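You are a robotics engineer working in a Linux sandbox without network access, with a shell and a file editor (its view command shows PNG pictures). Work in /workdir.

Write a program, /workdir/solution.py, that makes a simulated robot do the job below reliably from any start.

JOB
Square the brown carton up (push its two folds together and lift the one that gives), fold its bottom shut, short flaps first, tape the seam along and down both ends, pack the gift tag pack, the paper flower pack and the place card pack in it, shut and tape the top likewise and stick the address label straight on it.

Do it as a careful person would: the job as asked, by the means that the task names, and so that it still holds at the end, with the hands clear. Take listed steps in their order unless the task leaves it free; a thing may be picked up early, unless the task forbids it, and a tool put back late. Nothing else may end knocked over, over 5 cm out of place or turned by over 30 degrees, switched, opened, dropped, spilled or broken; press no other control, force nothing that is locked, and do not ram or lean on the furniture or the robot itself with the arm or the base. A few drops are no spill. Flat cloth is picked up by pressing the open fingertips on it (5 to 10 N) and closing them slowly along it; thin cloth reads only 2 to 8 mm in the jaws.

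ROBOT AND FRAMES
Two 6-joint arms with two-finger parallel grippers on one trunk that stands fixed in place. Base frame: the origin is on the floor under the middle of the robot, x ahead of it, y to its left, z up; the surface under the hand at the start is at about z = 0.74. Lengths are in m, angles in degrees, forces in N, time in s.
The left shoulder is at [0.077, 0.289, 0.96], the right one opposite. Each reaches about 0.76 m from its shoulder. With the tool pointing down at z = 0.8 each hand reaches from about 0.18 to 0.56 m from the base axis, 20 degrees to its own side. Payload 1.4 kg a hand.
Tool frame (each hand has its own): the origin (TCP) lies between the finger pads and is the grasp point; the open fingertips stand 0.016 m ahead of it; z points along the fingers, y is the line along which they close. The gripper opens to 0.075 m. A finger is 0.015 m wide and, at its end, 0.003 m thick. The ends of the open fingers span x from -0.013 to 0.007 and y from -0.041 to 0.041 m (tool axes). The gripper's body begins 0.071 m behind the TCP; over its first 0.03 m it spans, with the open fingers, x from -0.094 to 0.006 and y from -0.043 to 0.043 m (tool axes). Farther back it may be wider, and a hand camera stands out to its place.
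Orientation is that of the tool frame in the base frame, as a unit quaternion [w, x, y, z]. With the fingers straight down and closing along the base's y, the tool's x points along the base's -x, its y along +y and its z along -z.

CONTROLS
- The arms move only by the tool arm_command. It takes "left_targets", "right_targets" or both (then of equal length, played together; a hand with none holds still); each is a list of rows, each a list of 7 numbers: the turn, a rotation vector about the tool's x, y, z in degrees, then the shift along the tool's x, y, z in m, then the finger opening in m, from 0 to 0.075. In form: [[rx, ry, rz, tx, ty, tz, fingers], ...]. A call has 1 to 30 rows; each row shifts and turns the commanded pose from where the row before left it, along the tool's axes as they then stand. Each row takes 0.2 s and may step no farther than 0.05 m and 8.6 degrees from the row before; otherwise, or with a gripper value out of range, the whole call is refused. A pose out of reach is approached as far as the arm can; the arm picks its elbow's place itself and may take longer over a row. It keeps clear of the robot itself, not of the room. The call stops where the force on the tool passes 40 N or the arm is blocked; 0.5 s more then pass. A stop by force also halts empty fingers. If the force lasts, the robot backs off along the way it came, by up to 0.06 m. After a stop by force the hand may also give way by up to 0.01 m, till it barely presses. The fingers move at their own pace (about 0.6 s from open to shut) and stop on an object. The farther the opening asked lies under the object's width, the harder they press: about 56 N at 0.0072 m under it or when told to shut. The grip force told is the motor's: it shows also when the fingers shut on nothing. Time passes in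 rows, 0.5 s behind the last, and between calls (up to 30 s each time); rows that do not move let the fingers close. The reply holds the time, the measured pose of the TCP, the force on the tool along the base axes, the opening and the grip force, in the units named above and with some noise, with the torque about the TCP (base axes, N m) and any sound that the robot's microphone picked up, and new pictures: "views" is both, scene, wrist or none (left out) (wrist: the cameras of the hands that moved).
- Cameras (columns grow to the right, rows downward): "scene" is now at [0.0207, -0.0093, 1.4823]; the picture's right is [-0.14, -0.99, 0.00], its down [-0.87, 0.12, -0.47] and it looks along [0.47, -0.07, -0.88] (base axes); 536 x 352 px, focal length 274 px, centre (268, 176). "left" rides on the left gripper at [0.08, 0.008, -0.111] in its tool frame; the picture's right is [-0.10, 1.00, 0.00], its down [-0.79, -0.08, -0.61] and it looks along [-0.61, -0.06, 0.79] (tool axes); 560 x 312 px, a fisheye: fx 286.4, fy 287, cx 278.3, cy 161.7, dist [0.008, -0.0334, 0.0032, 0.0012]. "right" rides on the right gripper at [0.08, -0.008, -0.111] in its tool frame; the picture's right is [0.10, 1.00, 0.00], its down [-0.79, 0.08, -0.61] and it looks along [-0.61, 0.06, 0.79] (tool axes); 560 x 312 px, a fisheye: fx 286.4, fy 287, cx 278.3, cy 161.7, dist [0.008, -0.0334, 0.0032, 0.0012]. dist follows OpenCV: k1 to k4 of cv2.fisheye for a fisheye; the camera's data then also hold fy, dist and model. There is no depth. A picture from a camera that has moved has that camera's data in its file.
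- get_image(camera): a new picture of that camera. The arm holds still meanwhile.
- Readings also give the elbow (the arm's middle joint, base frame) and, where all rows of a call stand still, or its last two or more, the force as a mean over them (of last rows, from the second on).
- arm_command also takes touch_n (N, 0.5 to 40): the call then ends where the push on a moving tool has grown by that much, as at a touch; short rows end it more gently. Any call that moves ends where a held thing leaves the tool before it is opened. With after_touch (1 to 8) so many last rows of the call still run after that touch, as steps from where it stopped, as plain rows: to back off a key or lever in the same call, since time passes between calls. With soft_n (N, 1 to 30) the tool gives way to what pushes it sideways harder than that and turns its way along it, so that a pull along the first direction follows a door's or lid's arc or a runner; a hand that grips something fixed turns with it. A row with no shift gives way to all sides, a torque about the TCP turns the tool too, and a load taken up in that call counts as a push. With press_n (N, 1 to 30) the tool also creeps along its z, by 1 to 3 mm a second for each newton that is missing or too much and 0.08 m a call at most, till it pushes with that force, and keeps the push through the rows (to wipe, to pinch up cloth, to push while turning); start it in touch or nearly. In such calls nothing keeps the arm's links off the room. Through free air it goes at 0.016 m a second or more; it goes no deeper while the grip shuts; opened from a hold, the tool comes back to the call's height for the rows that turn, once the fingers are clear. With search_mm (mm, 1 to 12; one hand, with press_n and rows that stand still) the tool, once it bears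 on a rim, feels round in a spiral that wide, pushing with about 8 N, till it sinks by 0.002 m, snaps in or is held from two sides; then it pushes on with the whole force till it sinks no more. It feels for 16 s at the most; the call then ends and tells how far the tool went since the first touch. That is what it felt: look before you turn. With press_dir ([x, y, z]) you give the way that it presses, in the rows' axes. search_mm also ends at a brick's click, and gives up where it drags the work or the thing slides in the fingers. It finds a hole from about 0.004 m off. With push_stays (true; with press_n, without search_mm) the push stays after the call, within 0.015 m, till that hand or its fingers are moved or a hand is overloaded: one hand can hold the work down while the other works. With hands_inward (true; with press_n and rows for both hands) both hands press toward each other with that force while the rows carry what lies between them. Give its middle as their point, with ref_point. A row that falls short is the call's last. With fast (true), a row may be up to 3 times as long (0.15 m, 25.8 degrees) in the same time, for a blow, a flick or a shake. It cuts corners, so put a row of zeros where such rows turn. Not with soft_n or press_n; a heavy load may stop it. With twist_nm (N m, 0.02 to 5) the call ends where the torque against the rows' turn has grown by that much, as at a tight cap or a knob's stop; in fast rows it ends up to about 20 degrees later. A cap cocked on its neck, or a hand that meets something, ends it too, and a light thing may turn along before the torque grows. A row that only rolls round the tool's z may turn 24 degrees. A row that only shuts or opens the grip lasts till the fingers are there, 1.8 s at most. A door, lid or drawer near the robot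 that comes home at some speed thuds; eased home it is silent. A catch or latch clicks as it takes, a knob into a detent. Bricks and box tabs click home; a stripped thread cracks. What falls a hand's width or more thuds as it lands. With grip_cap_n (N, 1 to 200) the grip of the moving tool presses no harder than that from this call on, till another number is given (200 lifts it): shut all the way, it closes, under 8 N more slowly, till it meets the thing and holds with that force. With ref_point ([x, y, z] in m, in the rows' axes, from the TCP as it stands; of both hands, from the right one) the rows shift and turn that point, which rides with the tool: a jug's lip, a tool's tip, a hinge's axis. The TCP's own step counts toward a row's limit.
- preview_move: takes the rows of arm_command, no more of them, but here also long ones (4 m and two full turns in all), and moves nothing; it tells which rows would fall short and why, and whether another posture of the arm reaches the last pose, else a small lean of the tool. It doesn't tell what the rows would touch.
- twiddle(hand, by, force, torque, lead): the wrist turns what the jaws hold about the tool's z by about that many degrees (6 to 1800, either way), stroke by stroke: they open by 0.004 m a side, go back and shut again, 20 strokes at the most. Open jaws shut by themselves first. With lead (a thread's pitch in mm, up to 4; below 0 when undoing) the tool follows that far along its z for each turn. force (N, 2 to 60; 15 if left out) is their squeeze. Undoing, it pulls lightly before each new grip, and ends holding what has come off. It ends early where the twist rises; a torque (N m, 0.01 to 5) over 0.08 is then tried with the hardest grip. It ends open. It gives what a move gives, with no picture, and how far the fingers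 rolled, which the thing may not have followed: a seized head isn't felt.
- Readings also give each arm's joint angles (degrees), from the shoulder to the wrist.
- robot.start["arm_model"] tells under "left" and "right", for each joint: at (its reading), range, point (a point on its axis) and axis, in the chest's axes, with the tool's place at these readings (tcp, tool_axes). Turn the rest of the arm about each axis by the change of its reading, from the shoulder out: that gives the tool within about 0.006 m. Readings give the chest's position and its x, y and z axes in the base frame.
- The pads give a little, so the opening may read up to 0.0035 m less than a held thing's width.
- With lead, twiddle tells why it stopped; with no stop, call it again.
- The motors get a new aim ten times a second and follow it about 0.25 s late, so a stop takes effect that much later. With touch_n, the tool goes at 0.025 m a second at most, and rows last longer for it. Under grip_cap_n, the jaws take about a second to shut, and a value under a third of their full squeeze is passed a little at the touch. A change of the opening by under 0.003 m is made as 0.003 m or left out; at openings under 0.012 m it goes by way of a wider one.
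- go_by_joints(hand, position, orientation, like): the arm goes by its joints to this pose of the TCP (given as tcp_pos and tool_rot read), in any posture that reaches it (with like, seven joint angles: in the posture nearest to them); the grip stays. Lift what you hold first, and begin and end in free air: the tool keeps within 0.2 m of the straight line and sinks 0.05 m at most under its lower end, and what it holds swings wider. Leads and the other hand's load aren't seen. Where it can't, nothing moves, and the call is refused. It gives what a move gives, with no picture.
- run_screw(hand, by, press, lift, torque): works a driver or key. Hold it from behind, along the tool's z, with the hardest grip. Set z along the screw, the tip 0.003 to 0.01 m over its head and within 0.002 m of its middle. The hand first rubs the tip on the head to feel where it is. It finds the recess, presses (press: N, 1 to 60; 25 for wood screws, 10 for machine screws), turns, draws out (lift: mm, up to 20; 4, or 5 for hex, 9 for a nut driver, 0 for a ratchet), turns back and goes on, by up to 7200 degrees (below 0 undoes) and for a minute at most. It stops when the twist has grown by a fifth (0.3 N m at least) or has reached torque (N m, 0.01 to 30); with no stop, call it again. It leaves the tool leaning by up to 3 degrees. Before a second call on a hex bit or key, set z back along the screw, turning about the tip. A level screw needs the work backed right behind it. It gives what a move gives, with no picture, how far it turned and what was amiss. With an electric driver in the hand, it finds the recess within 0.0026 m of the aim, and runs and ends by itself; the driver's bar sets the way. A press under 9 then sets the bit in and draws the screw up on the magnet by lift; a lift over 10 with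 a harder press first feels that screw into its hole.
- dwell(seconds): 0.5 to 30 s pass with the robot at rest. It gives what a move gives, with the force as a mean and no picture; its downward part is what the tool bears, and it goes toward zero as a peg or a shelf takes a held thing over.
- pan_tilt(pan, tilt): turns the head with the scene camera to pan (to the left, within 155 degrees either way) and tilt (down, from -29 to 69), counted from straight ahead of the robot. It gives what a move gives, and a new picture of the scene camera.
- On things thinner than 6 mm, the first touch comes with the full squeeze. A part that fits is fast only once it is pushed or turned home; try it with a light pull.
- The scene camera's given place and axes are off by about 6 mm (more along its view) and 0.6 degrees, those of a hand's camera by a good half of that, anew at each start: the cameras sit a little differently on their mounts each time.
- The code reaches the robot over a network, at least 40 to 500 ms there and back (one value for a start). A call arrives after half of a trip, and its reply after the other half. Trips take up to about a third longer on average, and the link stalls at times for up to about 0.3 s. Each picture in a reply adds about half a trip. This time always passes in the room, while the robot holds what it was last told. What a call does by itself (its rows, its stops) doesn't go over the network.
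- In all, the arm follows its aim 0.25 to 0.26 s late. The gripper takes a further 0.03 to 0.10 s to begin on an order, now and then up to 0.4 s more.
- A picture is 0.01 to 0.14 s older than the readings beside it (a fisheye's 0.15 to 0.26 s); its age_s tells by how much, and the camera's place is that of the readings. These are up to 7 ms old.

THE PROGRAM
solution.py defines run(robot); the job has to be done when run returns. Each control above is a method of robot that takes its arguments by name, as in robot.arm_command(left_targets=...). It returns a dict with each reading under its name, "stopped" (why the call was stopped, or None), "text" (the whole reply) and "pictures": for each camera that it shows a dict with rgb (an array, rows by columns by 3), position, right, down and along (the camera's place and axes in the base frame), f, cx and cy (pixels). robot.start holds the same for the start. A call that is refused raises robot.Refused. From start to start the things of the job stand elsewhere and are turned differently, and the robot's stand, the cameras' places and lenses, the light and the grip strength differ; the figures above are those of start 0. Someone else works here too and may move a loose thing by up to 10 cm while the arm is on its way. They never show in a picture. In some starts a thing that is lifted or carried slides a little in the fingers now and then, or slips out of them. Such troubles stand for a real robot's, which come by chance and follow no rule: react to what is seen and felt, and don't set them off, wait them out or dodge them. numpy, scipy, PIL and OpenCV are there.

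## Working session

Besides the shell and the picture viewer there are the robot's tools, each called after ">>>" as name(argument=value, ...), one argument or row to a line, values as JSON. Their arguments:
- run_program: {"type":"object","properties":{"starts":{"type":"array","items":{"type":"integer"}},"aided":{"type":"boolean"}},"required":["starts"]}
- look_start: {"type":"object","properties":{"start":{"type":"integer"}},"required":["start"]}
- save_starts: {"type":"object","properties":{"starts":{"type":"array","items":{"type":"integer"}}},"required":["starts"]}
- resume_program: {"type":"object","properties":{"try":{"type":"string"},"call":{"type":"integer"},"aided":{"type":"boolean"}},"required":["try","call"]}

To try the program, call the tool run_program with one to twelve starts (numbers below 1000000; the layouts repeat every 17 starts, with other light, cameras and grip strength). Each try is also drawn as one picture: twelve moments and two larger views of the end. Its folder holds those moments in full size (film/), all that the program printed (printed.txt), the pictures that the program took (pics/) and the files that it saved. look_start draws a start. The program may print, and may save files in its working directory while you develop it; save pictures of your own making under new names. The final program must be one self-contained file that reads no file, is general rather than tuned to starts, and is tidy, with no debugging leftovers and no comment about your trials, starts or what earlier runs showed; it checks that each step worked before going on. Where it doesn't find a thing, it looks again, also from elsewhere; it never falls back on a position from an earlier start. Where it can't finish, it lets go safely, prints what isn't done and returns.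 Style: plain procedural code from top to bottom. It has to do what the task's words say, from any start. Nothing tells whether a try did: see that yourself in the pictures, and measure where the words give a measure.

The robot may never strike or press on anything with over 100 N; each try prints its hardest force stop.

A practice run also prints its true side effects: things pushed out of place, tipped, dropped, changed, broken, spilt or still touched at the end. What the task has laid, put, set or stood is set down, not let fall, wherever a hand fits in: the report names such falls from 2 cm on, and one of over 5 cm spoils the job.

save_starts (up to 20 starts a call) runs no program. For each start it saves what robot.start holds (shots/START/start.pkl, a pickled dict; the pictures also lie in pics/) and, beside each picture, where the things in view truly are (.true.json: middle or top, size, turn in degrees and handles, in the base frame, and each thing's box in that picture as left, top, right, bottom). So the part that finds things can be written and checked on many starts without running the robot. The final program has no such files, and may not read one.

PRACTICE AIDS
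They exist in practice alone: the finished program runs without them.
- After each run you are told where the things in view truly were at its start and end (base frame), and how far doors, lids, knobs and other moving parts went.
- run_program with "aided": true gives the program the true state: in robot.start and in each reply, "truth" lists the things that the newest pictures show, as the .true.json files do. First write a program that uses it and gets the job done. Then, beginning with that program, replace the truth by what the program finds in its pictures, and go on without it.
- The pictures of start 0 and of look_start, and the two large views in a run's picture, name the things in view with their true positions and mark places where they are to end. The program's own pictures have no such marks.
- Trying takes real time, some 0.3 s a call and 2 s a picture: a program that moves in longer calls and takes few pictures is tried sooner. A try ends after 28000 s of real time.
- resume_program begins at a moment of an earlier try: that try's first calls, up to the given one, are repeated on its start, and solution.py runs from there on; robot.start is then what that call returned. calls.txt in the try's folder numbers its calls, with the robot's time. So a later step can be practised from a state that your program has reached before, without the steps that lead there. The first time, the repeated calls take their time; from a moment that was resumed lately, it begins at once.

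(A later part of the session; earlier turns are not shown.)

```bash
cd /workdir && cat src/g_carton.py src/i_tape.py
```

```text
# ---------------------------------------------------------------- the carton, once it is squared

LENGTH, WIDTH, HEIGHT, FLAP = 0.224, 0.154, 0.091, 0.076
STANCES = {'lying': (TABLE + 0.0785, rot(Y, -90)), 'on its flaps': (TABLE + 0.1215, np.eye(3)), 'upright': (TABLE + 0.0475, np.eye(3))}


def carton_parts(v):
    """The numbers are x, y, turn and shear, then how far the upper and any lower flaps (far, near, left, right) lean inward."""
    height, axes = STANCES[S['stance']]
    across = rot(Z, v[3]) @ X
    parts = [block(NOTHING, vec(WIDTH + 0.003, LENGTH + 0.003, HEIGHT), np.column_stack([across, Y, Z]))]
    for k, angle in enumerate(v[4:]):
        up, short = (Z, -Z)[k // 4], k // 2 % 2
        hinge, along, size = ((across * WIDTH / 2, Y, LENGTH - 0.01), (Y * LENGTH / 2, across, WIDTH - 0.008))[short]
        hinge = hinge * (1, -1)[k % 2]
        way = up * cos(angle) - unit(hinge - along * (hinge @ along)) * sin(angle)
        parts.append(block(hinge + up * (HEIGHT / 2 - 0.003 * short) + way * FLAP / 2, vec(size, FLAP, 0.003),
                           np.column_stack([along, way, np.cross(along, way)])))
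    return [('brown', corners @ axes.T + Z * height) for corners in parts]


def carton_model(v):
    return placed(carton_parts(v), v)


def note_carton(v):
    note('carton', v, carton_parts(v))


def note_flaps(first, *angles):
    v = WHERE['carton'].copy()
    v[4 + first:4 + first + len(angles)] = angles
    note_carton(v)


def carton():
    """The middle of the carton's rim, and its axes: y lies along the seam."""
    v = WHERE['carton']
    return flat(v, STANCES[S['stance']][0] + HEIGHT / 2), rot(Z, v[2])


def lookout(h):
    """A pose from which the hand's camera sees the carton from the hand's own side."""
    target = flat(WHERE['carton'], STANCES[S['stance']][0] + 0.03)
    poses = []
    for azimuth, tilt, distance in ((60, 55, 0.34), (45, 58, 0.34), (75, 55, 0.34), (60, 45, 0.32), (35, 50, 0.32), (90, 50, 0.32)):
        sight = rot(Z, -SIDE[h] * azimuth) @ rot(Y, -tilt) @ DOWN
        R = sight @ rot(Y, 20)
        poses.append((target - sight[:, 2] * distance - R @ CAMERA, R, []))
    return max(poses, key=lambda goal: min(3, leeway(ik(h, *goal[:2])), room_gap(h, ik(h, *goal[:2]), 0.075) * 100))


def watch(flaps=3, turns=(-8, 0, 8)):
    """Looks at the carton with all three cameras and notes how it stands; flaps is how unsure their angles are."""
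    for _ in range(3):
        travel(grip=0.075, **{h: lookout(h) for h in HANDS})
        pics = [look(camera) for camera in ('scene',) + HANDS]
        before, fits = WHERE['carton'], []
        spread = np.r_[0.01, 0.01, 5, 2, np.broadcast_to(flaps, len(before) - 4)]
        for pic, reach in zip([None] + pics, (0, 0.13, 0.04, 0.04)):
            guess = before if pic is None else search(pic, carton_model, before, reach, turns)[0]
            fits.append(fit(pics, carton_model, guess, spread, (12, 12, 8, 5, 3, 3)))
            v, share, _ = max(fits, key=lambda f: f[1])
            if share > (0.55 if pic is None else 0.45):
                break
        S['seen'] = ('carton', len(fits), round(float(share), 2))
        if share > 0.36:
            note_carton(v)
            if np.linalg.norm(v[:2] - before[:2]) < 0.06:
                return pics
        else:
            travel(**AWAY)
            v, match = search(look('scene'), carton_model, before, 0.16, np.arange(-90, 90, 10))
            if match > 0.25:
                note_carton(v)
    raise Trouble('the carton does not look as it should')


def has_moved(name, model):
    """Tells from a picture of the scene whether a thing has left its place, and notes the new one."""
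    pic = look('scene')
    here = search(pic, model, WHERE[name], 0.003, (0,))[1]
    v, match = search(pic, model, WHERE[name], 0.13, (-20, -10, 0, 10, 20))
    S['seen'] = (name, round(float(here), 2), round(float(match), 2))
    if match < here + 0.04 or np.linalg.norm(v[:2] - WHERE[name][:2]) < 0.009:
        return False
    note(name, v, carton_parts(v) if name == 'carton' else None)
    return True


def approach(goal, *stage, grip=0.0, hands=HANDS):
    """Brings the hands to goal(h, *stage) beside the carton, and makes sure that it is still there."""
    for _ in range(3):
        travel(grip=grip, **{h: goal(h, *stage) for h in hands})
        if not has_moved('carton', carton_model):
            return
        watch()
    raise Trouble('the carton does not stay in its place')


def working_spot():
    """Where the carton can be worked on and turned round without touching anything."""
    spots = np.array([(x, y, 0.76) for x in np.arange(0.41, 0.451, 0.01) for y in np.arange(-0.26, -0.165, 0.01)])
    room = np.min([outside(spots, box) for name in (*PACKS, 'feeder') for box in ROOM[name]], 0)
    usual = vec(0.43 + 0.15 * (WHERE['carton'][0] - 0.43), -0.17, 0.76)
    return flat(spots[np.argmax(3 * np.minimum(room, 0.155) - np.linalg.norm((spots - usual) * (2, 1, 1), axis=1))])


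# ---------------------------------------------------------------- the tape gun

HANDLE, ROLL = vec(-0.195, 0.033, -0.007), vec(-0.108, 0.0575, 0)
TAPING_GRIP = (HANDLE, frame(-Z, X))


def gun_goal(roller, axes, force=None, weight=4.0):
    """The right hand's goal that has the gun's roller at a place, pushing with that force."""
    at, R = S['gun grip']
    return roller + axes @ at, axes @ R, [(f, (point - at) @ R) for f, point in ((force, NOTHING), (Z * weight, ROLL)) if np.any(f)]


def lying(v, up=0.0):
    return flat(v, GUN_HEIGHT + up), rot(Z, v[2])


def parking_place():
    """A place for the gun, clear of the flat carton, where the hand can take it in the grip for taping."""
    carton_room = [(flat(v, GUN_HEIGHT), rot(Z, v[2]), vec(0.122, 0.186, 0.1)) for v in (WHERE['flat carton'], squaring_place())]
    for y in np.arange(-0.585, -0.72, -0.01):
        heading = math.degrees(math.atan2(y + 0.3, 0.32)) + 78
        G = rot(Z, heading)
        roller = vec(0.38, y, GUN_HEIGHT) - G @ HANDLE
        if all(outside(roller + G @ ROLL, box) > 0.115 and outside(roller, box) > 0.06 for box in carton_room):
            break
    return vec(*roller[:2], heading)


def carrying_grip(places):
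    """The most upright grip on the handle with which the hand reaches the gun at these places."""
    grips = [(vec(-0.215, 0.033, -0.005), rot(Y, -lean) @ DOWN) for lean in (0, 10, 20, 30, 38)]
    return max(grips, key=lambda grip: min(3, *(leeway(ik('right', o + G @ grip[0], G @ grip[1])) for o, G in (lying(v, 0.04) for v in places))))


def take_gun(carry_to=None):
    """Takes the gun in the grip for taping, or in one to carry it to a place."""
    def goal(up, weight=0.0):
        S['gun grip'] = TAPING_GRIP if carry_to is None else carrying_grip([WHERE['gun'], carry_to])
        return gun_goal(*lying(WHERE['gun'], up), weight=weight)
    for _ in range(3):
        reach_over('right', 'gun', lambda: goal(0.13))
        go(right=[goal(0.05), goal(0)], step=0.025, grip=0.06)
        fingers('right', 0.0)
        if 0.017 < gap('right') < 0.027:
            del ROOM['gun']
            go(right=[goal(0.04, weight=4)], step=0.02)
            return
        fingers('right', 0.06)
        go(right=[goal(0.1)])
    raise Trouble('the tape gun cannot be gripped')


def lay_gun(v):
    go(right=[gun_goal(*lying(v, 0.04))], step=0.035)
    go(right=[gun_goal(*lying(v, 0.008)), gun_goal(*lying(v), weight=0)], step=0.014)
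    fingers('right', 0.06)
    go(right=[gun_goal(*lying(v, 0.09), weight=0)])
    note('gun', v)


def holding_seam(up, down=0.0, back=0.0):
    """The left hand's goal with a fingertip on each long flap, near the seam's left end."""
    rim, W = carton()
    return tip(rim + W @ Y * 0.07 + Z * up, W @ rot(X, -48) @ rot(Z, -90) @ DOWN, -Z * down - W @ Y * back)


def roller():
    """Where the gun's roller is, and the gun's axes."""
    (p, R), (at, G) = pose('right'), S['gun grip']
    return p - R @ G.T @ at, R @ G.T


def swing_gun(to, axes):
    start, first = roller()
    v = rotvec(first.T @ axes)
    go(right=[gun_goal(start + (to - start) * t, first @ turn(v * t)) for t in np.linspace(0.1, 1, 10)], step=0.04)


def tape_half():
    """Holds the long flaps shut and tapes the seam from beyond its middle to the right end and down that wall."""
    approach(lambda h: holding_seam(0.08), grip=0.052, hands=['left'])
    go(left=[holding_seam(*w) for w in ((0.04, 2), (0.02, 8), (0.003, 13))], step=0.012)
    rim, W = carton()
    axes, drift = frame(-W @ X, W @ vec(0, 0.105, -1)), np.zeros(3)
    top, end = 0.0155, -0.126

    def roll(*stages, step=0.01, back=0.0, steer=True):
        go(right=[gun_goal(rim + W @ (vec(0, y, z) + drift), axes, W @ vec(0, *force)) for y, z, force in stages],
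           left=[holding_seam(0.003, 13, back)], step=step)
        at = (roller()[0] - rim) @ W
        drift[0] -= at[0] * steer
        S['seen'] = (stages[-1][:2], at)
        trace()
        return at

    def correct(error):
        at, G = S['gun grip']
        S['gun grip'] = (at - error @ W.T @ axes, G)
    take_gun()
    parked = WHERE['gun']
    swing_gun(rim + W @ vec(0, -0.22, 0.055), axes)
    roll((-0.02, 0.05, (0, 0)), step=0.03)
    look('left')
    for _ in range(3):
        z = roll((0, top - 0.016, (0, 0)), steer=False)[2]
        correct(Z * (top - z))
        if z > top - 0.01:
            break
    roll((0, top, (0, -7)), (0.03, top, (0, -7)))
    look('left')
    roll((-0.04, top, (-1.5, -7)))
    high = roll((-0.105, top, (-1.5, -7)))[2]
    look('left')
    for y in (-0.125, -0.135, -0.147, -0.16):
        if roll((y, top, (0, -7)))[2] < high - 0.012:
            break
    roll((-0.143, -0.022, (0, 0)), step=0.02)
    roll((end, -0.022, (6, 0)), back=6)
    roll((end, -0.06, (6, -1)), back=6, steer=False)
    roll((end, -0.01, (6, 1)), (end, 0.022, (6, 1)), back=6, steer=False)
    roll((-0.122, 0.048, (0, 0)), (-0.23, 0.055, (0, 0)), step=0.03)
    swing_gun(*lying(parked, 0.045))
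    S['gun grip'] = TAPING_GRIP
    lay_gun(parked)
    go(left=[holding_seam(0.02, 0), holding_seam(0.07)], step=0.02)
    note_flaps(0, 90, 90)


def trace():
    pass


# ---------------------------------------------------------------- turning the carton

def aimed(azimuth, tilt, roll=0):
    """The tool's axes when it leans from straight down toward a heading; unrolled, its camera is underneath."""
    return rot(Z, azimuth) @ rot(Y, -tilt) @ rot(Z, roll) @ DOWN


def finger_stands_out(R, way, depth):
    """How far the shut fingers reach from their tips in a level direction, within that height above the tips."""
    ends = np.array([(x, y, 0) for x in (-0.009, 0.006) for y in (-0.003, 0.003)])
    roots = np.array([(x, y, -0.087) for x in (-0.095, 0.006) for y in (-0.026, 0.026)])
    points = np.vstack([ends + (roots - ends) * t for t in np.linspace(0, 1, 30)]) @ R.T
    return (points[points[:, 2] <= depth] @ way).max()


def push_round(contact, normal, wanted):
    """Turns the carton to the wanted heading with two fingertips on opposite walls, and brings it to the working spot."""
    def goal(h, t, out=0.0, up=0.0):
        (rim, _), s = carton(), SIDE[h]
        W = rot(Z, WHERE['carton'][2] + wrap(wanted - WHERE['carton'][2], 360) * t)
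        outward = W @ normal * s
        R = aimed(-62, 48) if h == 'left' else aimed(65, 40)
        at = rim + flat(S['spot'] - rim) * t + W @ contact * s + Z * (up - 0.02)
        return tip(at + outward * (finger_stands_out(R, -outward, 0.022) + out), R)
    approach(goal, 0, 0.016, 0.05)
    both(goal, [(0, 0.016), (0,)], step=0.015)
    both(goal, [(t,) for t in np.linspace(0.1, 1, 10)], step=0.018)
    both(goal, [(1, 0.018), (1, 0.022, 0.065)], step=0.02)
    note_carton(np.r_[S['spot'][:2], wanted, WHERE['carton'][3:]])
    return watch(flaps=2, turns=(-16, -8, 0, 8, 16))


def rename_ends():
    """Counts the carton's ends the other way round."""
    v = WHERE['carton'].copy()
    v[2] = wrap(v[2] + 180)
    v[4:] = v[4:].reshape(-1, 2)[:, ::-1].ravel()
    note_carton(v)


def straighten():
    """Turns the carton till its seam runs from left to right."""
    for _ in range(4):
        heading = WHERE['carton'][2]
        if abs(heading) < 7:
            return
        if abs(heading) > 40:
            push_round(vec(math.copysign(0.052, heading), 0.114, 0), Y, 0)
        else:
            push_round(vec(-0.079, math.copysign(0.082, heading), 0) * math.copysign(1, heading), -X * math.copysign(1, heading), 0)
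    raise Trouble('the carton does not turn')


def half_turn():
    for _ in range(3):
        push_round(vec(-0.079, 0.082, 0), -X, -102)
        if WHERE['carton'][2] < -85:
            rename_ends()
            return straighten()
    raise Trouble('the carton does not turn')


def turn_over():
    """Lifts the carton by its two lower short flaps, close to their creases, so that it swings over onto its bottom."""
    def goal(h, t, z, swung, out=0.0, force=0.0):
        v, s = WHERE['carton'], SIDE[h]
        W = rot(Z, v[2] * (1 - t))
        middle = flat(v) - rot(Z, v[2]) @ X * 0.012
        middle += (S['spot'] + X * 0.012 - middle) * t
        R = aimed(-80, 55, 15 + 0.9 * swung) if h == 'left' else aimed(60, 45, -60)
        return tip(middle + Z * z + W @ Y * s * (0.112 + out), R, force * (0.1 * Z - s * W @ Y))
    approach(goal, 0, 0.93, 0, 0.04)
    both(goal, [(0, 0.805, 0, 0.025)], step=0.025)
    both(goal, [(0, 0.805, 0, 0, 1), (0, 0.805, 0, 0, 8)], step=0.01)
    both(goal, [(*w, 0, 8) for w in ((0.3, 0.845, 25), (0.6, 0.858, 55), (0.8, 0.87, 90), (0.9, 0.892, 125))], step=0.011)
    both(goal, [(1, 0.834, 130, 0, 8)], step=0.008)
    both(goal, [(1, 0.842, 130), (1, 0.842, 130, 0.025), (1, 0.95, 100, 0.04)], step=0.015)
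    S['stance'] = 'upright'
    note_carton(np.r_[S['spot'][:2], 0, -WHERE['carton'][3], 0, 0, 3, 3])
    watch(flaps=5)
```

```bash
cd /workdir && cat src/h_fold.py
```

```text
# ---------------------------------------------------------------- squaring the carton and folding its flaps

def squaring_place():
    """The nearest place for the flat carton where both hands can work on it."""
    v = WHERE['flat carton']
    return vec(np.clip(v[0], 0.41, 0.44), v[1], np.clip(v[2], -4, 4))


def line_up():
    """Slides the flat carton under two fingertips to where it can be squared."""
    def goal(h, v, z, down=0.0, drag=NOTHING):
        s = SIDE[h]
        return tip(flat(v, z) + rot(Z, v[2]) @ Y * s * 0.12, rot(X, -s * 20) @ rot(Y, -12) @ DOWN, drag - Z * down)
    for _ in range(3):
        v, wanted = WHERE['flat carton'], squaring_place()
        if np.all(np.abs(wanted - v) < (0.02, 0.02, 6)):
            return
        travel(grip=0.0, **{h: goal(h, v, 0.8) for h in HANDS})
        if not has_moved('flat carton', model_of('flat carton')):
            drag = {h: 3 * unit(goal(h, wanted, 0)[0] - goal(h, v, 0)[0]) for h in HANDS}
            both(goal, [(v, 0.765)], step=0.018)
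            both(goal, [(v, 0.749), (v, 0.749, 4), (v, 0.749, 8)], step=0.008)
            go(**{h: [goal(h, v + (wanted - v) * t, 0.749, 8, drag[h]) for t in (0.1, 0.4, 0.7, 1)] for h in HANDS}, step=0.012)
            both(goal, [(wanted, 0.749), (wanted, 0.8)], step=0.02)
            note('flat carton', wanted)
        find_flat_carton()
    raise Trouble('the flat carton does not slide')


def find_flat_carton():
    travel(**{h: (flat(WHERE['flat carton'], 0.92) + vec(-0.07, SIDE[h] * 0.3, 0), rot(Y, -20) @ DOWN, []) for h in HANDS})
    if not locate('flat carton', [look('scene')], WHERE['flat carton'], 0.13, np.arange(-36, 37, 6)):
        find_again('flat carton')
        note('flat carton', np.r_[WHERE['flat carton'][:2], wrap(WHERE['flat carton'][2], 180)])


def reach_folds(goal):
    """Brings the hands to goal(h) over the flat carton's folds, and makes sure that it is still there."""
    for _ in range(3):
        travel(grip=0.0, **{h: goal(h) for h in HANDS})
        if not has_moved('flat carton', model_of('flat carton')):
            return
        find_flat_carton()
        line_up()
    raise Trouble('the flat carton does not stay in its place')


def ease_creases(height, push):
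    """Pushes the folds together and lifts the right one half way, once. Tells whether it gave.

    A flat carton gives only to a push along the plane between its layers. So the left fingers' corner rests on the table,
    and the right fingers' corner is set at this height above it."""
    corner = {h: vec(0.006, -SIDE[h] * 0.003, 0.016) for h in HANDS}
    level = dict.fromkeys(HANDS, TABLE)

    def goal(h, out, up=None, angle=2.0, force=0.0):
        v, s = WHERE['flat carton'], SIDE[h]
        W = rot(Z, v[2])
        R = W @ rot(X, -s * 22) @ rot(Y, -20) @ DOWN
        if h == 'left':
            y, z = 0.185 + max(out, 0.006), 0.002 if up is None else up
        else:
            y, z = -0.035 - 0.15 * cos(angle) - out, 0.15 * (sin(angle) - sin(2)) + (height if up is None else up)
        at = flat(v, level[h] + z) + W @ Y * (y - s * 0.0003 * force)
        return at - R @ corner[h], R, [(W @ vec(0, -s * force, -0.12 * force * (s > 0)), corner[h])]

    def place(h):
        return pose(h)[0] + pose(h)[1] @ corner[h]

    def span():
        return np.linalg.norm(place('left') - place('right'))
    reach_folds(lambda h: goal(h, 0.014, 0.045))
    both(goal, [(0.014, 0.014)], step=0.016)
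    both(goal, [(0.014, -0.005)], step=0.0065)
    table = {h: place(h)[2] + 0.28 * (place(h)[2] - TABLE + 0.005) - 0.0022 for h in HANDS}
    level.update(table)
    both(goal, [(0.014, 0.012), (0.007, 0.012), (0.007,)], step=0.007)
    level['right'] += table['right'] + height - place('right')[2]
    both(goal, [(-0.008,), (-0.008, None, 2, 5)], step=0.005)
    gave = False
    if span() > 0.353:
        both(goal, [(-0.006, None, *w) for w in ((2, push), (8, push), (14, push - 2), (22, 12), (32, 8), (46, 5))], step=0.01)
        gave = 0.33 < span() < 0.355
        if gave:
            call('dwell', seconds=3)
        both(goal, [(-0.006, None, angle, 4) for angle in (32, 18, 6)], step=0.016)
    both(goal, [(0.016, 0.013), (0.016, 0.05)], step=0.016)
    return gave


def square():
    """Pushes the flat carton's folds together, lifts the right one and folds it well over, since it springs back."""
    def at(y, z):
        v = WHERE['flat carton']
        return flat(v, z) + rot(Z, v[2]) @ Y * (0.185 + y)

    def hand(y, z, lean, fy=0, fz=0):
        W = rot(Z, WHERE['flat carton'][2])
        return tip(at(y, z), W @ rot(X, lean) @ rot(Y, -20) @ DOWN, W @ vec(0, fy, fz))

    def lifter(angle, lean, fy, fz, shift=0.0, deep=0.012):
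        return hand(shift - 0.213 - 0.152 * cos(angle) + deep * sin(lean) - 0.004 * cos(lean),
                    0.744 + 0.152 * sin(angle) - deep * cos(lean) - 0.004 * sin(lean), lean, fy, fz)
    for height, push in ((0.0105, 19), (0.009, 22), (0.012, 22), (0.0105, 24), (0.0075, 24)):
        line_up()
        if ease_creases(height, push):
            break
        find_flat_carton()
    else:
        raise Trouble('neither fold of the carton gives')
    reach_folds(lambda h: hand(0.012, 0.79, -20) if h == 'left' else hand(-0.385, 0.79, 3))
    go(left=[hand(0.012, 0.753, -20)], right=[hand(-0.385, 0.753, 3)], step=0.02)
    go(left=[hand(0.01, 0.744, -20), hand(0.005, 0.743, -20, -3, -3), hand(0.005, 0.743, -20, -12, -6)],
       right=[hand(-0.383, 0.744, 3), hand(-0.374, 0.744, 3, 3), hand(-0.367, 0.744, 3, 14, -1)], step=0.007)
    go(left=[hand(0.005, z, -20, fy, fz) for z, fy, fz in ((0.743, -12, -6), (0.743, -10, -6), (0.744, -6, -4), (0.745, -3, -2),
                                                           (0.747, -2, 0), (0.752, -2, 0), (0.76, -2, 0))],
       right=[lifter(9, 3, 14, -1, deep=0.008)] + [lifter(*w, -1) for w in ((16, 3, 12), (30, 0, 8), (45, -5, 4), (60, -15, 3),
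                                                                             (72, -22, 3), (84, -30, 3))], step=0.012)
    shift = -0.055
    go(left=[hand(0.005 + shift, 0.76, -25, -3), hand(0.007 + shift, 0.756, -35, -1)],
       right=[lifter(84, -30, 2, -1, shift), lifter(98, -40, 3, -8, shift)], step=0.012)
    go(left=[hand(0.02 + shift, 0.82, -25), hand(0.06 + shift, 0.89, -25), hand(0.16, 0.94, -25)])
    go(right=[lifter(angle, -35, 1, -4, shift) for angle in (115, 128, 138)], step=0.012)
    call('dwell', seconds=11)
    go(right=[lifter(angle, -30, 0, -1, shift) for angle in (120, 105, 90)] + [hand(-0.25 + shift, 0.91, -25), hand(-0.3 + shift, 0.94, -10)], step=0.015)
    S['stance'] = 'lying'
    note_carton(np.r_[at(shift - 0.111, 0)[:2], WHERE['flat carton'][2], np.zeros(9)])
    del ROOM['flat carton']
    watch()


def stand_up():
    """Pinches the upper flap that faces the robot and stands the carton on its far flaps, at the working spot."""
    def pinch(hinge, heading, slope, back=0.0):
        F = rot(Z, heading) @ rot(Y, slope)
        z = F @ rot(Z, -10) @ X
        return hinge - F[:, 0] * (0.052 + back), frame(z, np.cross(-F[:, 2], z)), []

    def before(h, lower, back):
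        W = rot(Z, WHERE['carton'][2])
        return pinch(flat(WHERE['carton'], 0.894) - W @ (X * HEIGHT / 2 + lower * vec(0.012, 0, 0.022)), WHERE['carton'][2], 35, back)

    def tipped(angle, slope, lift=0.0, back=0.0):
        return pinch(S['spot'] + vec(-0.075, 0, TABLE + lift) + rot(Y, angle) @ vec(-0.167, 0, 0.15), 0, slope, back)
    S['spot'] = working_spot()
    travel(left=AWAY['left'])
    approach(before, 0.3, 0.07, grip=0.07, hands=['right'])
    go(right=[before('right', 1, 0.04), before('right', 1, 0)], step=0.02)
    go(right=[before('right', 0, 0)], grip=0.0, hold=3, step=0.01)
    if gap('right') < 0.001:
        raise Trouble('the flap is not in the fingers')
    halfway = flat((carton()[0] + S['spot']) / 2, 0.96) - X * 0.022
    go(right=[pinch(halfway, WHERE['carton'][2] / 2, 60), tipped(68, 75, 0.02)], step=0.016)
    go(right=[tipped(68, 75), tipped(78, 76), tipped(90, 76)], step=0.012)
    fingers('right', 0.05)
    go(right=[tipped(90, 65, back=0.055)], step=0.02)
    S['stance'] = 'on its flaps'
    note_carton(np.r_[S['spot'][:2], 0, WHERE['carton'][3], np.zeros(8)])
    watch(flaps=[6, 6, 3, 3] * 2)


RAMPS = {'left': rot(X, -45) @ rot(Y, -35) @ rot(Z, -90) @ DOWN, 'right': rot(X, 46) @ rot(Y, -4) @ DOWN}


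def spread_long_flaps():
    """Bends the long flaps outward, out of the short ones' way, by pressing the fingers' slopes on their edges."""
    def goal(h, angle, out=0, down=0, up=0.0):
        (rim, W), s = carton(), SIDE[h]
        return tip(rim + W @ vec(-s * (0.051 + FLAP * sin(angle)), s * 0.02, FLAP * cos(angle) - 0.012 + up), W @ RAMPS[h], W @ vec(-s * out, 0, -down))
    approach(goal, 0, 0, 0, 0.045)
    both(goal, [(0, 0, 0, 0.005), (0, 1, 1), (10, 2.5, 5), (20, 3, 6), (28, 3, 6)], step=0.008, hold=10)
    both(goal, [(10,), (0,), (0, 0, 0, 0.05)], step=0.015)
    note_flaps(0, -12, -12)


def spread_short_flaps():
    """Bends the short flaps outward, out of the hand's way."""
    def goal(h, angle, out=0, down=0, up=0.0):
        (rim, W), s = carton(), SIDE[h]
        return tip(rim + W @ vec(0, s * (0.087 + FLAP * sin(angle)), FLAP * cos(angle) - 0.02 + up),
                   W @ rot(X, -s * 45) @ rot(Z, -s * 90) @ DOWN, W @ vec(0, s * out, -down))
    approach(goal, 0, 0, 0, 0.05)
    both(goal, [(0, 0, 0, 0.005), (0, 1, 1), (10, 2, 3), (25, 2, 4), (45, 2, 4)], step=0.01, hold=10)
    both(goal, [(20,), (0,), (0, 0, 0, 0.05)], step=0.02)
    note_flaps(2, -24, -24)


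def fold_short_flaps():
    """Folds the short flaps far into the carton and holds them there, so that they spring back to about level."""
    def goal(h, angle, radius=0.058, out=0.0, force=0.0):
        (rim, W), s = carton(), SIDE[h]
        return tip(rim + W @ (vec(0, s * 0.108, -0.004) + rot(X, s * angle) @ vec(0, s * (0.004 + out), radius)),
                   W @ rot(Y, -12) @ rot(X, -s * np.interp(angle, (0, 90, 150), (48, 37, 26))) @ rot(Z, -s * 90) @ DOWN,
                   W @ rot(X, s * angle) @ Y * -s * force)
    approach(goal, 0, 0.11, 0.06)
    both(goal, [(0, 0.045, 0.06), (0, 0.05, 0.03)], step=0.02)
    both(goal, [(0, 0.05)] + [(angle, 0.058, 0, 3.5) for angle in range(15, 151, 15)], step=0.01)
    call('dwell', seconds=6)
    deep = max(fingertips(h)[2] for h in HANDS) < carton()[0][2] - 0.035
    both(goal, [(110,), (90,), (70,), (50,), (20, 0.1, 0.03)], step=0.015)
    note_flaps(2, 88, 88)
    return deep


def fold_long_flaps():
    """Folds the long flaps shut and holds them there. They spring back to about 50 degrees."""
    def goal(h, angle, inward=0, down=0, up=0.0):
        (rim, W), s = carton(), SIDE[h]
        u = FLAP * sin(angle) - 0.025
        v = max(FLAP * cos(angle) - 0.008, u * cos(angle) / max(sin(angle), 1e-3) + 0.003)
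        return tip(rim + W @ vec(s * (FLAP - u), s * 0.035, v + up), W @ RAMPS[h], W @ vec(-s * inward, 0, -down))
    lean = min(0, WHERE['carton'][4:6].mean())
    approach(goal, lean, 0, 0, 0.035)
    both(goal, [(lean, 0, 0, 0.005), (lean, 1, 1), (10, 2.5, 6), (20, 3, 8)], step=0.008)
    both(goal, [(32, 3, 8), (45, 2, 7), (60, 1, 7), (75, 0.5, 7), (90, 0, 8)], step=0.01)
    call('dwell', seconds=8)
    shut = max(fingertips(h)[2] for h in HANDS) < carton()[0][2] + 0.018
    both(goal, [(75,), (60,), (50,), (45, 0, 0, 0.04)], step=0.015)
    note_flaps(0, 52, 52)
    return shut
```

```bash
cd /workdir && cat src/d_see.py src/e_things.py src/f_survey.py
```

```text
# ---------------------------------------------------------------- seeing

def project(pic, points):
    """The pixels of points of the base frame."""
    c = (points - pic['at']) @ pic['axes']
    if pic.get('model') != 'fisheye':
        return (pic['cx'], pic['cy']) + pic['f'] * c[..., :2] / np.maximum(c[..., 2:], 1e-3)
    r = np.linalg.norm(c[..., :2], axis=-1, keepdims=True) + 1e-12
    angle = np.minimum(np.arctan2(r, c[..., 2:]), 1.45)
    bent = angle * np.polyval([*pic['dist'][::-1], 1], angle ** 2)
    return (pic['cx'], pic['cy']) + (pic['f'], pic['fy']) * c[..., :2] * bent / r


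def rays(pic, pixels):
    """The directions in the base frame that these pixels look in."""
    c = (np.asarray(pixels, float) - (pic['cx'], pic['cy'])) / (pic['f'], pic.get('fy', pic['f']))
    if pic.get('model') == 'fisheye':
        angle = r = np.linalg.norm(c, axis=-1, keepdims=True) + 1e-12
        for _ in range(8):
            angle = r / np.polyval([*pic['dist'][::-1], 1], np.minimum(angle, 1.45) ** 2)
        c = c / r * np.tan(np.minimum(angle, 1.45))
    return np.concatenate([c, np.ones_like(c[..., :1])], -1) @ pic['axes'].T


def on_plane(pic, pixels, z):
    d = rays(pic, pixels)
    return pic['at'] + d * (z - pic['at'][2]) / np.minimum(d[..., 2:], -1e-3)


def sample(image, pixels):
    """The image at these pixels; 0 outside it."""
    pixels = np.asarray(pixels, np.float32)
    grid = pixels.reshape(-1, pixels.shape[-2], 2)
    return cv2.remap(image, grid, None, cv2.INTER_LINEAR, borderMode=cv2.BORDER_CONSTANT).reshape(pixels.shape[:-1] + image.shape[2:])


def camera_pose(pic, errors, mount):
    """Where a camera truly is, given the errors of its arm and of its mount (degrees, mm)."""
    at, axes = vec(*pic['position']), frame(pic['along'], vec(*pic['right']))
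    at, axes = at + axes @ mount[3:] / 1000, axes @ turn(mount[:3])
    if pic['camera'] in HANDS:
        h = pic['camera']
        (p0, R0), (p1, R1) = fk(h, pic['joints'][h], AS_READ), fk(h, pic['joints'][h], errors[h])
        at, axes = p1 + R1 @ R0.T @ (at - p0), R1 @ R0.T @ axes
    return {'at': at, 'axes': axes}


def hand_parts(h, q, opening):
    p, R = fk(h, q)
    finger = np.vstack([block(vec(-0.0445, 0.015, -0.071), vec(0.101, 0.03, 0))[:4], block(vec(-0.0015, 0.0015, 0.016), vec(0.015, 0.003, 0))[:4]])
    finger += Y * opening / 2
    return [(None, p + c @ R.T) for c in (finger, finger * (1, -1, 1), block(vec(-0.045, 0, -0.075), vec(0.1, 0.1, 0.02)))]


def card_colour(pic, colours):
    """How a camera shows the flat carton; before that is found, how it shows the warmest part of the table's middle."""
    known = 'flat carton' in WHERE
    middle, half = (flat(WHERE['flat carton']), 0.07) if known else (vec(0.42, -0.2, 0), 0.2)
    pixels = project(pic, middle + np.stack(np.meshgrid(*[np.linspace(-half, half, 30)] * 2, [TABLE]), -1).reshape(-1, 3))
    seen = sample(colours, pixels)[sample(pic['free'], pixels) > 0.99]
    if len(seen) < 20:
        raise Trouble('a camera does not show the carton')
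    return np.median(seen[seen[:, 0] >= np.percentile(seen[:, 0], 20 if known else 70)], 0)


def develop(camera, reply):
    """A reply's picture with its camera's true pose, its colours as against the carton's, and where the robot hides the room."""
    pic = dict(reply['pictures'][camera], camera=camera, joints={h: joints(h, reply) for h in HANDS}, maps={})
    pic.update(camera_pose(pic, S['errors'], S['mount'][camera]))
    r, g, b = np.moveaxis(np.log(pic['rgb'].astype(np.float32) + 8), -1, 0)
    colours = np.dstack([r - b, g - (r + b) / 2 - 0.13 * (r - b), (r + g + b) / 3])
    if camera in HANDS:
        hidden = paint(pic, hand_parts(camera, pic['joints'][camera], reply[camera + '_finger_gap']))
    else:
        hidden = paint(pic, [(None, block(vec(0.1, 0, 0.89), vec(0.1, 0.82, 0.02)))])
    hidden = cv2.dilate(hidden, np.ones((9, 9)))
    for h in set(HANDS) - {camera}:
        middles, radii = balls(h, pic['joints'][h], load=False)
        depths = (middles - pic['at']) @ pic['axes'][:, 2]
        for pixel, radius, depth in zip(project(pic, middles), radii, depths):
            if depth > 0.06 and np.abs(pixel - (pic['cx'], pic['cy'])).max() < 330:
                cv2.circle(hidden, pixel.astype(int).tolist(), int(pic['f'] * radius / depth), 1, -1)
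    pic['free'] = (hidden == 0).astype(np.float32)
    if camera not in S['colours']:
        S['colours'][camera] = card_colour(pic, colours)
    pic['warm'], pic['green'], pic['light'] = np.moveaxis(colours - S['colours'][camera], -1, 0)
    return pic


def look(camera):
    return develop(camera, call('get_image', camera=camera))


def colour_map(pic, colour):
    """Per pixel: 1 where it has that colour, -1 where it has not, 0 where that cannot be told."""
    if colour not in pic['maps']:
        warm, green, light = pic['warm'], pic['green'], pic['light']
        tests = {'brown': lambda: [(warm + 0.13) / 0.11, (green + 0.1) / 0.04],
                 'pink': lambda: [(-green - 0.065) / 0.04, (warm + 0.56) / 0.08],
                 'green': lambda: [(green - 0.05) / 0.025, (warm + 0.8) / 0.1, (-0.05 - warm) / 0.1, (246.0 - pic['rgb'][..., 0]) / 5],
                 'blue': lambda: [(-1.26 * warm - 2 * green - 0.86) / 0.12, (warm + 1.4) / 0.1],
                 'navy': lambda: [(-warm - 0.85) / 0.2],
                 'orange': lambda: [(warm - 0.2) / 0.2],
                 'black': lambda: [(-light - 0.2) / 0.2, (-warm - 0.36) / 0.08],
                 'white': lambda: [(light + 0.05) / 0.3, (-warm - 0.39) / 0.08]}[colour]()
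        known = pic['free'] if colour in ('black', 'white') else pic['free'] * np.clip((light + 1.8) / 0.4, 0, 1)
        if colour in ('pink', 'green'):
            known = known * (pic['rgb'][..., 1] < 250)
        pic['maps'][colour] = (np.clip(np.min(tests, 0), -1, 1) * known).astype(np.float32)
    return pic['maps'][colour]


def rim_edges(pic, corners):
    """Those edges of a prism that form its outline in a picture, as pairs of corner numbers."""
    n = len(corners) // 2
    i, j = np.arange(n), (np.arange(n) + 1) % n
    a, b, c = np.array([np.r_[i, 0, n], np.r_[j, 1, n + 1], np.r_[i + n, 2, n + 2]])
    normals = np.cross(corners[b] - corners[a], corners[c] - corners[a])
    faces = ((pic['at'] - corners[a]) * normals).sum(1) * ((corners[a] - corners.mean(0)) * normals).sum(1) > 0
    edges = np.column_stack([np.r_[i, i + n, j], np.r_[j, j + n, j + n]])
    return edges[np.r_[faces[:n] != faces[n], faces[:n] != faces[n + 1], faces[:n] != faces[j]]]


def paint(pic, parts):
    """An image that holds, for each pixel, the number of the last of the parts (colour, corners) to cover it, from 1 on."""
    image = np.zeros(pic['rgb'].shape[:2], np.uint8)
    t = np.linspace(0, 1, 5)[:, None, None]
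    for number, (_, corners) in enumerate(parts, 1):
        ends = corners[rim_edges(pic, corners)]
        pixels = np.clip(project(pic, ends[:, 0] * t + ends[:, 1] * (1 - t)).reshape(-1, 2), -2000, 2000)
        if len(pixels):
            cv2.fillConvexPoly(image, cv2.convexHull(np.round(pixels * 8).astype(np.int32)), number, shift=3)
    return image


def outline(pic, parts, reach):
    """Points on the parts' outlines (as weights of their corners), the outward normals, and where the picture has the edge."""
    image = paint(pic, parts).astype(np.float32)
    corners = np.vstack([c for _, c in parts])
    kinds = np.array([None] + [colour for colour, _ in parts])
    offsets = np.arange(-reach - 3, reach + 4)
    found, first, count = [], 0, 0
    for colour, own in parts:
        for a, b in rim_edges(pic, own) + first if colour else ():
            n = min(40, int(np.linalg.norm(np.diff(project(pic, corners[[a, b]]), axis=0)) / 4))
            if n == 0:
                continue
            weights = np.zeros((n, len(corners)))
            weights[:, b] = (np.arange(n) + 0.5) / n
            weights[:, a] = 1 - weights[:, b]
            points = weights @ corners
            pixels = project(pic, points)
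            along = project(pic, points + 0.01 * (corners[b] - corners[a])) - pixels
            normals = along[:, ::-1] * (1, -1) / (np.linalg.norm(along, axis=1, keepdims=True) + 1e-9)
            normals *= np.sign(((pixels - project(pic, points + 0.01 * (own.mean(0) - points))) * normals).sum(1))[:, None]
            inner, outer = (kinds[np.round(sample(image, np.round(pixels + k * normals))).astype(int)] for k in (-1.0, 2.5))
            profile = sample(colour_map(pic, colour), pixels[:, None] + offsets[:, None] * normals[:, None])
            shown = (inner == colour) & (outer != colour) & (np.abs(profile[:, [reach, reach + 6]]).min(1) > 0.05)
            sums = np.cumsum(profile, 1)
            steps = (2 * sums[:, 3:-3] - sums[:, :-6] - sums[:, 6:]) / 3
            best = np.argmax(steps - 0.5 * (offsets[3:-3] / reach) ** 2, 1)
            rows = np.arange(n)
            window = profile[rows[:, None], best[:, None] + np.arange(1, 7)]
            high, low = window[:, :2].max(1), window[:, 4:].min(1)
            shift = offsets[best] + 0.5 + np.clip((window - low[:, None]) / np.maximum(high - low, 0.5)[:, None], 0, 1).sum(1)
            good = (inner == colour) & (outer != colour) & (steps[rows, best] > 1.1)
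            count += (shown | good).sum()
            found.append((weights[good], normals[good], (pixels + shift[:, None] * normals)[good]))
        first += len(own)
    return [np.vstack(f) for f in zip(*found or [(np.zeros((0, len(corners))), np.zeros((0, 2)), np.zeros((0, 2)))])] + [count]


def misses(pic, parts, edges):
    weights, normals, pixels = edges[:3]
    return ((project(pic, weights @ np.vstack([c for _, c in parts])) - pixels) * normals).sum(1)


def fit(pics, model, guess, spread, reaches=(12, 8, 5, 3, 3)):
    """Lays a model's outline on the pictures. Returns its numbers, the share of the outline that fits, and their uncertainty."""
    guess, spread = np.asarray(guess, float), np.asarray(spread, float)
    x = guess.copy()
    for reach in reaches:
        edges = [outline(pic, model(x), reach) for pic in pics]

        def residuals(numbers):
            parts = model(numbers)
            return np.concatenate([misses(pic, parts, e) for pic, e in zip(pics, edges)])
        r = residuals(x)
        J = np.column_stack([residuals(x + d) - r for d in np.diag(spread) * 0.01]) * 100
        step = np.zeros(len(x))
        for _ in range(6):
            w = 0.25 / (1 + ((r + J @ step) / (reach / 4)) ** 2) ** 2 / (reach / 3) ** 2
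            H = J.T @ (J * w[:, None]) + np.eye(len(x))
            step = -np.linalg.solve(H, J.T @ (w * r) + (x - guess) / spread)
        x = x + step * spread
    share = (np.abs(r + J @ step) < 1.2).sum() / max(20, sum(e[3] for e in edges))
    return x, share, np.sqrt(np.diag(np.linalg.inv(H))) * spread


def search(pic, model, guess, reach, turns):
    """Shifts and turns a model (x, y, turn, ...) to where a picture's colours match it best. Returns its numbers and the match, up to 1."""
    cell, best = 0.003, (guess, -1.0)
    corners = np.vstack([c for _, c in model(guess)])
    half = int(np.linalg.norm(corners[:, :2] - guess[:2], axis=1).max() / cell + np.ptp(corners[:, 2]) / cell) + 6
    n = int(reach / cell) + 1
    steps = np.arange(-half - n, half + n + 1) * cell
    pixels = project(pic, np.stack(np.meshgrid(guess[0] + steps, guess[1] + steps, corners[:, 2].mean(), indexing='ij'), -1)[:, :, 0])
    colours = {colour for colour, _ in model(guess)} - {None}
    maps = {colour: sample(colour_map(pic, colour), pixels) for colour in colours}
    for more in turns:
        numbers = np.r_[guess[:2], guess[2] + more, guess[3:]]
        parts = model(numbers)
        image = np.round(sample(paint(pic, parts), np.round(pixels[n:-n, n:-n]))).astype(int)
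        kinds = np.array(['room'] + [colour for colour, _ in parts])[image]
        match = 0
        for colour in colours:
            inside = (kinds == colour).astype(np.float32)
            ring = cv2.dilate(inside, np.ones((9, 9))) * (kinds == 'room')
            pattern = (inside / (inside.sum() + 1) - 0.5 * ring / (ring.sum() + 1)).astype(np.float32)
            whole, sure = (cv2.matchTemplate(m, pattern, cv2.TM_CCORR) for m in (maps[colour], np.maximum(maps[colour], 0)))
            match = match + np.minimum((whole + 0.5) / 2, 1.5 * sure) / len(colours)
        if match.max() > best[1]:
            numbers[:2] += (np.array(np.unravel_index(match.argmax(), match.shape)) - n) * cell
            best = (numbers, match.max())
    return best


# ---------------------------------------------------------------- the things

PACKS = {'gift tag pack': ('pink', vec(0.092, 0.056, 0.024)),
         'paper flower pack': ('green', vec(0.08, 0.056, 0.034)),
         'place card pack': ('blue', vec(0.096, 0.054, 0.03))}
GUN_HEIGHT = 0.769
SHAPES = {name: [(colour, block(Z * (TABLE + size[2] / 2), size)), (None, block(Z * (TABLE + size[2]), size * (0.84, 0.76, 0.01)))]
          for name, (colour, size) in PACKS.items()}
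SHAPES['feeder'] = [('black', block(vec(0, 0, 0.777), vec(0.118, 0.12, 0.074))), ('white', block(vec(-0.033, 0, 0.815), vec(0.1, 0.064, 0.0005)))]
SHAPES['gun'] = [('navy', block(vec(-0.235, 0.033, GUN_HEIGHT), vec(0.12, 0.024, 0.032))),
                 ('orange', disc(vec(-0.108, 0.0575, GUN_HEIGHT), 0.055, 0.05)),
                 (None, disc(vec(-0.108, 0.0575, GUN_HEIGHT + 0.025), 0.034, 0.002)), (None, disc(Z * GUN_HEIGHT, 0.0125, 0.05))]
SHAPES['flat carton'] = [('brown', block(vec(0, y, z), vec(*size), rot(X, slope))) for y, z, size, slope in (
    (0.075, 0.742, (0.243, 0.214, 0.003), 0), (0.075, 0.742, (0.091, 0.222, 0.004), 0), (0.11, 0.7475, (0.237, 0.146, 0.003), -2),
    (0.11, 0.7475, (0.091, 0.152, 0.004), -2), (-0.11, 0.7465, (0.237, 0.146, 0.003), 0), (-0.075, 0.7505, (0.243, 0.214, 0.003), 0),
    (-0.075, 0.7495, (0.091, 0.222, 0.006), 0))]
AWAY = {h: (vec(0.15, SIDE[h] * 0.54, 1.0), rot(Z, SIDE[h] * 70) @ DOWN, []) for h in HANDS}


def placed(parts, v):
    return [(colour, corners @ rot(Z, v[2]).T + flat(v)) for colour, corners in parts]


def model_of(name):
    return lambda v: placed(SHAPES[name], v)


def note(name, v, parts=None):
    """Keeps where a thing is, and the room that it takes."""
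    WHERE[name] = np.array(v, float)
    W = rot(Z, v[2])
    ROOM[name] = [(flat(v) + W @ (c.min(0) + c.max(0)) / 2, W, np.ptp(c, axis=0) / 2) for _, c in parts or SHAPES[name]]


def locate(name, pics, guess, reach, turns):
    """Finds a thing near a guess and notes it. Tells whether it was there."""
    model = model_of(name)
    v, match = search(pics[0], model, vec(*guess), reach, turns)
    if np.linalg.norm(v[:2] - guess[:2]) > 0.04:
        v, match = search(pics[0], model, v, 0.03, (-12, -6, 0, 6, 12))
    v, share, _ = fit(pics, model, v, (0.01, 0.01, 6), (5, 4, 3, 3))
    S['seen'] = (name, round(float(match), 2), round(share, 2))
    if match < 0.2 or share < 0.15:
        return False
    note(name, v)
    return True


def survey(pic):
    """Finds the things on the table. Returns the names of those that it misses."""
    for name, middle, most in (('flat carton', (0.42, -0.2), 90), ('gun', (0.55, -0.45), 180), ('feeder', (0.5, 0.05), 180),
                               *((name, (0.38, 0.05), 90) for name in PACKS)):
        locate(name, [pic], (*middle, 0), 0.35, np.arange(-most, most, 7.5 if name == 'flat carton' else 15))
    return [name for name in SHAPES if name not in WHERE]


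# ---------------------------------------------------------------- getting to know the room and the robot's errors

CAMERA = vec(0.08, 0, -0.111)


def viewpoints(h, target, near, far, lean=55):
    """Sets of joint angles, clear of everything, from which the hand's camera has the target in view."""
    azimuth, tilt, distance, roll = np.random.default_rng(0).uniform((0, 0, near, 0), (360, lean, far, 360), (4000, 4)).T
    sights = rot(Z, azimuth) @ rot(Y, tilt) @ rot(Z, roll) @ DOWN
    tools = sights @ rot(Y, 22)
    q = [ik(h, p, R) for p, R in zip(target - sights[:, :, 2] * distance[:, None] - tools @ CAMERA, tools)]
    q = np.array([angles for angles in q if leeway(angles) > 6]).reshape(-1, 6)
    if len(q) == 0:
        return q
    return q[(room_gap(h, q) > 0.05) & (arm_gap({h: q, OTHER[h]: joints(OTHER[h])}) > 0.07)]


def carton_edges(pic):
    """Points on the flat carton's outline, in its own frame, with the normals and pixels of their edges in the picture."""
    def model(v):
        return placed([(colour, (c - Z * TABLE) @ turn(vec(*v[4:], 0)).T + Z * (TABLE + v[3])) for colour, c in SHAPES['flat carton']], v)
    v, _ = search(pic, model, np.r_[WHERE['flat carton'], 0, 0, 0], 0.07, (-12, -8, -4, 0, 4, 8, 12))
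    v, share, _ = fit([pic], model, v, (0.01, 0.01, 3, 0.012, 3, 3), (12, 8, 5, 3, 3))
    weights, normals, pixels, _ = outline(pic, model(v), 3)
    good = np.abs(misses(pic, model(v), (weights, normals, pixels))) < (1.5 if share > 0.35 else 0)
    return weights[good] @ np.vstack([c for _, c in SHAPES['flat carton']]), normals[good], pixels[good]


def solve_errors(pics):
    """The errors of the arms and of the cameras' mounts that make all pictures of the flat carton agree.

    Where the hands begin, their readings are taken to be right within a few millimetres."""
    edges = [carton_edges(pic) for pic in pics]
    first = {h: joints(h, S['robot'].start) for h in HANDS}
    usual = np.r_[[0, 0.8, 0, 0, 0, 0, 0, 0, 0, 0, -0.8] * 2, np.zeros(18), WHERE['flat carton']]
    spread = np.r_[[0.5, 0.6, 0.6, 2.5, 1.3, 3.5, 14, 7, 6, 0.35, 0.6] * 2, [0.25, 0.25, 0.15, 2.2, 2.2, 2.2] * 2,
                   0.45, 0.45, 0.2, 2.5, 2.5, 4, 0.03, 0.03, 3]

    def unpack(x):
        x = usual + x * spread
        return dict(zip(HANDS, x[:22].reshape(2, 11))), dict(zip(HANDS + ('scene',), x[22:40].reshape(3, 6))), x[40:]

    def residuals(x):
        errors, mount, v = unpack(x)
        return np.concatenate([(fk(h, first[h], errors[h])[0] - fk(h, first[h], AS_READ)[0]) / (0.0025, 0.0035, 0.003) for h in HANDS]
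                              + [((project({**pic, **camera_pose(pic, errors, mount[pic['camera']])}, points @ rot(Z, v[2]).T + flat(v))
                                   - pixels) * normals).sum(1) for pic, (points, normals, pixels) in zip(pics, edges)])
    x = np.zeros(len(spread))
    for scale in (30, 10, 3, 2, 2):
        r = residuals(x)
        J = np.column_stack([residuals(x + d) - r for d in np.eye(len(x)) * 0.01]) * 100
        w = np.r_[np.ones(6), 0.015 / (1 + (r[6:] / scale) ** 2)]
        x -= np.linalg.solve(J.T @ (J * w[:, None]) + np.eye(len(x)), J.T @ (w * r) + x)
    used = [pic['camera'] for pic, e in zip(pics, edges) if len(e[0]) > 40]
    S['seen'] = ('calibration', used.count('left'), used.count('right'), round(float(np.median(np.abs(r))), 2))
    if min(used.count(h) for h in HANDS) < 3 or 'scene' not in used or np.median(np.abs(r)) > 1.3:
        return False
    S['errors'], S['mount'], v = unpack(x)
    note('flat carton', v)
    return True


def varied(q, start, count):
    """Some of these postures, as unlike each other as can be, in an order that makes short ways."""
    weights, chosen, order = (1.5, 1.5, 1, 1, 1, 0.6), [q[0]], [start]
    while len(chosen) < min(count, len(q)):
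        chosen.append(q[np.linalg.norm((q[:, None] - np.array(chosen)) * weights, axis=2).min(1).argmax()])
    while chosen:
        order.append(chosen.pop(int(np.argmin([np.linalg.norm(order[-1] - angles) for angles in chosen]))))
    return order[1:]


def look_from(h, q):
    travel(grip=0.075, **{h: (*fk(h, q), [])})
    fingers(h, 0.075, hold=0)
    return look(h)


def survey_all():
    """Looks the table over, from several head poses if need be."""
    WHERE.clear()
    for pan, tilt in ((-15, 60), (5, 66), (-35, 56), (-15, 48)):
        reply = call('pan_tilt', pan=pan, tilt=tilt)
        if not S['colours'].pop('scene', np.zeros(0)).size:
            locate('flat carton', [develop('scene', reply)], (0.42, -0.2, 0), 0.35, np.arange(-90, 90, 7.5))
            S['colours'].pop('scene')
        missing = survey(develop('scene', reply))
        if not missing:
            break
    else:
        raise Trouble('not found: ' + ', '.join(missing))
    if pan != -15 or tilt != 60:
        call('pan_tilt', pan=-15, tilt=60)
    far, edge = max(0.58, WHERE['flat carton'][0] + 0.21), WHERE['feeder'][1] - 0.08
    ROOM['beyond'] = [(vec(far + 0.14, edge - 0.3, 0.835), rot(Y, 23), vec(0.09, 0.3, 0.19)),
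                      (vec(WHERE['feeder'][0] + 0.35, 0.3, TABLE), np.eye(3), vec(0.2, 0.3, 0.09)),
                      (vec(0.4, min(-0.77, WHERE['gun'][1] - 0.3) - 0.1, 1), np.eye(3), vec(1, 0.1, 1))]


def get_ready():
    """Finds the things, then learns from pictures of the flat carton how far the arms and cameras are off."""
    ROOM['beyond'] = [(vec(0.45, 0, TABLE), np.eye(3), vec(0.3, 0.7, 0.08)), (vec(0.4, -0.87, 1), np.eye(3), vec(1, 0.1, 1))]
    travel(**AWAY)
    for attempt in range(3):
        survey_all()
        before, pics = WHERE['flat carton'], []
        for h in HANDS:
            views = viewpoints(h, flat(before, TABLE), 0.3, 0.42)
            pics += [look_from(h, q) for q in varied(views, joints(h), 6 + 2 * attempt)]
            travel(**{h: AWAY[h]})
        pics.append(look('scene'))
        if locate('flat carton', pics[-1:], before, 0.12, (-8, 0, 8)) and np.all(np.abs(WHERE['flat carton'] - before) < (0.004, 0.004, 1.5)):
            if solve_errors(pics):
                survey(develop('scene', S['reply']))
                S['aim'] = {h: (*fk(h, S['told'][h]), []) for h in HANDS}
                return
    raise Trouble('the pictures of the carton do not agree')


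def find_again(name, hands=HANDS):
    """Takes the hands out of the way and looks for a thing all over the table."""
    travel(**{h: AWAY[h] for h in hands})
    for pan, tilt in ((-15, 60), (-40, 56), (10, 64)):
        found = locate(name, [develop('scene', call('pan_tilt', pan=pan, tilt=tilt))], WHERE[name], 0.35, np.arange(-180, 180, 15))
        if found:
            break
    if pan != -15:
        call('pan_tilt', pan=-15, tilt=60)
    if not found:
        raise Trouble('the %s is not found' % name)


def reach_over(h, name, hover):
    """Brings a hand to the goal that hover() gives for a thing, and finds that with the hand's camera."""
    for _ in range(4):
        before = WHERE[name]
        travel(grip=0.075, **{h: hover()})
        fingers(h, 0.075, hold=0)
        if not locate(name, [look(h)], before, 0.11, (-24, -12, 0, 12, 24)):
            find_again(name, [h])
        elif np.all(np.abs(WHERE[name] - before) < (0.025, 0.025, 20)):
            return
    raise Trouble('the %s is not where it was seen' % name)
```

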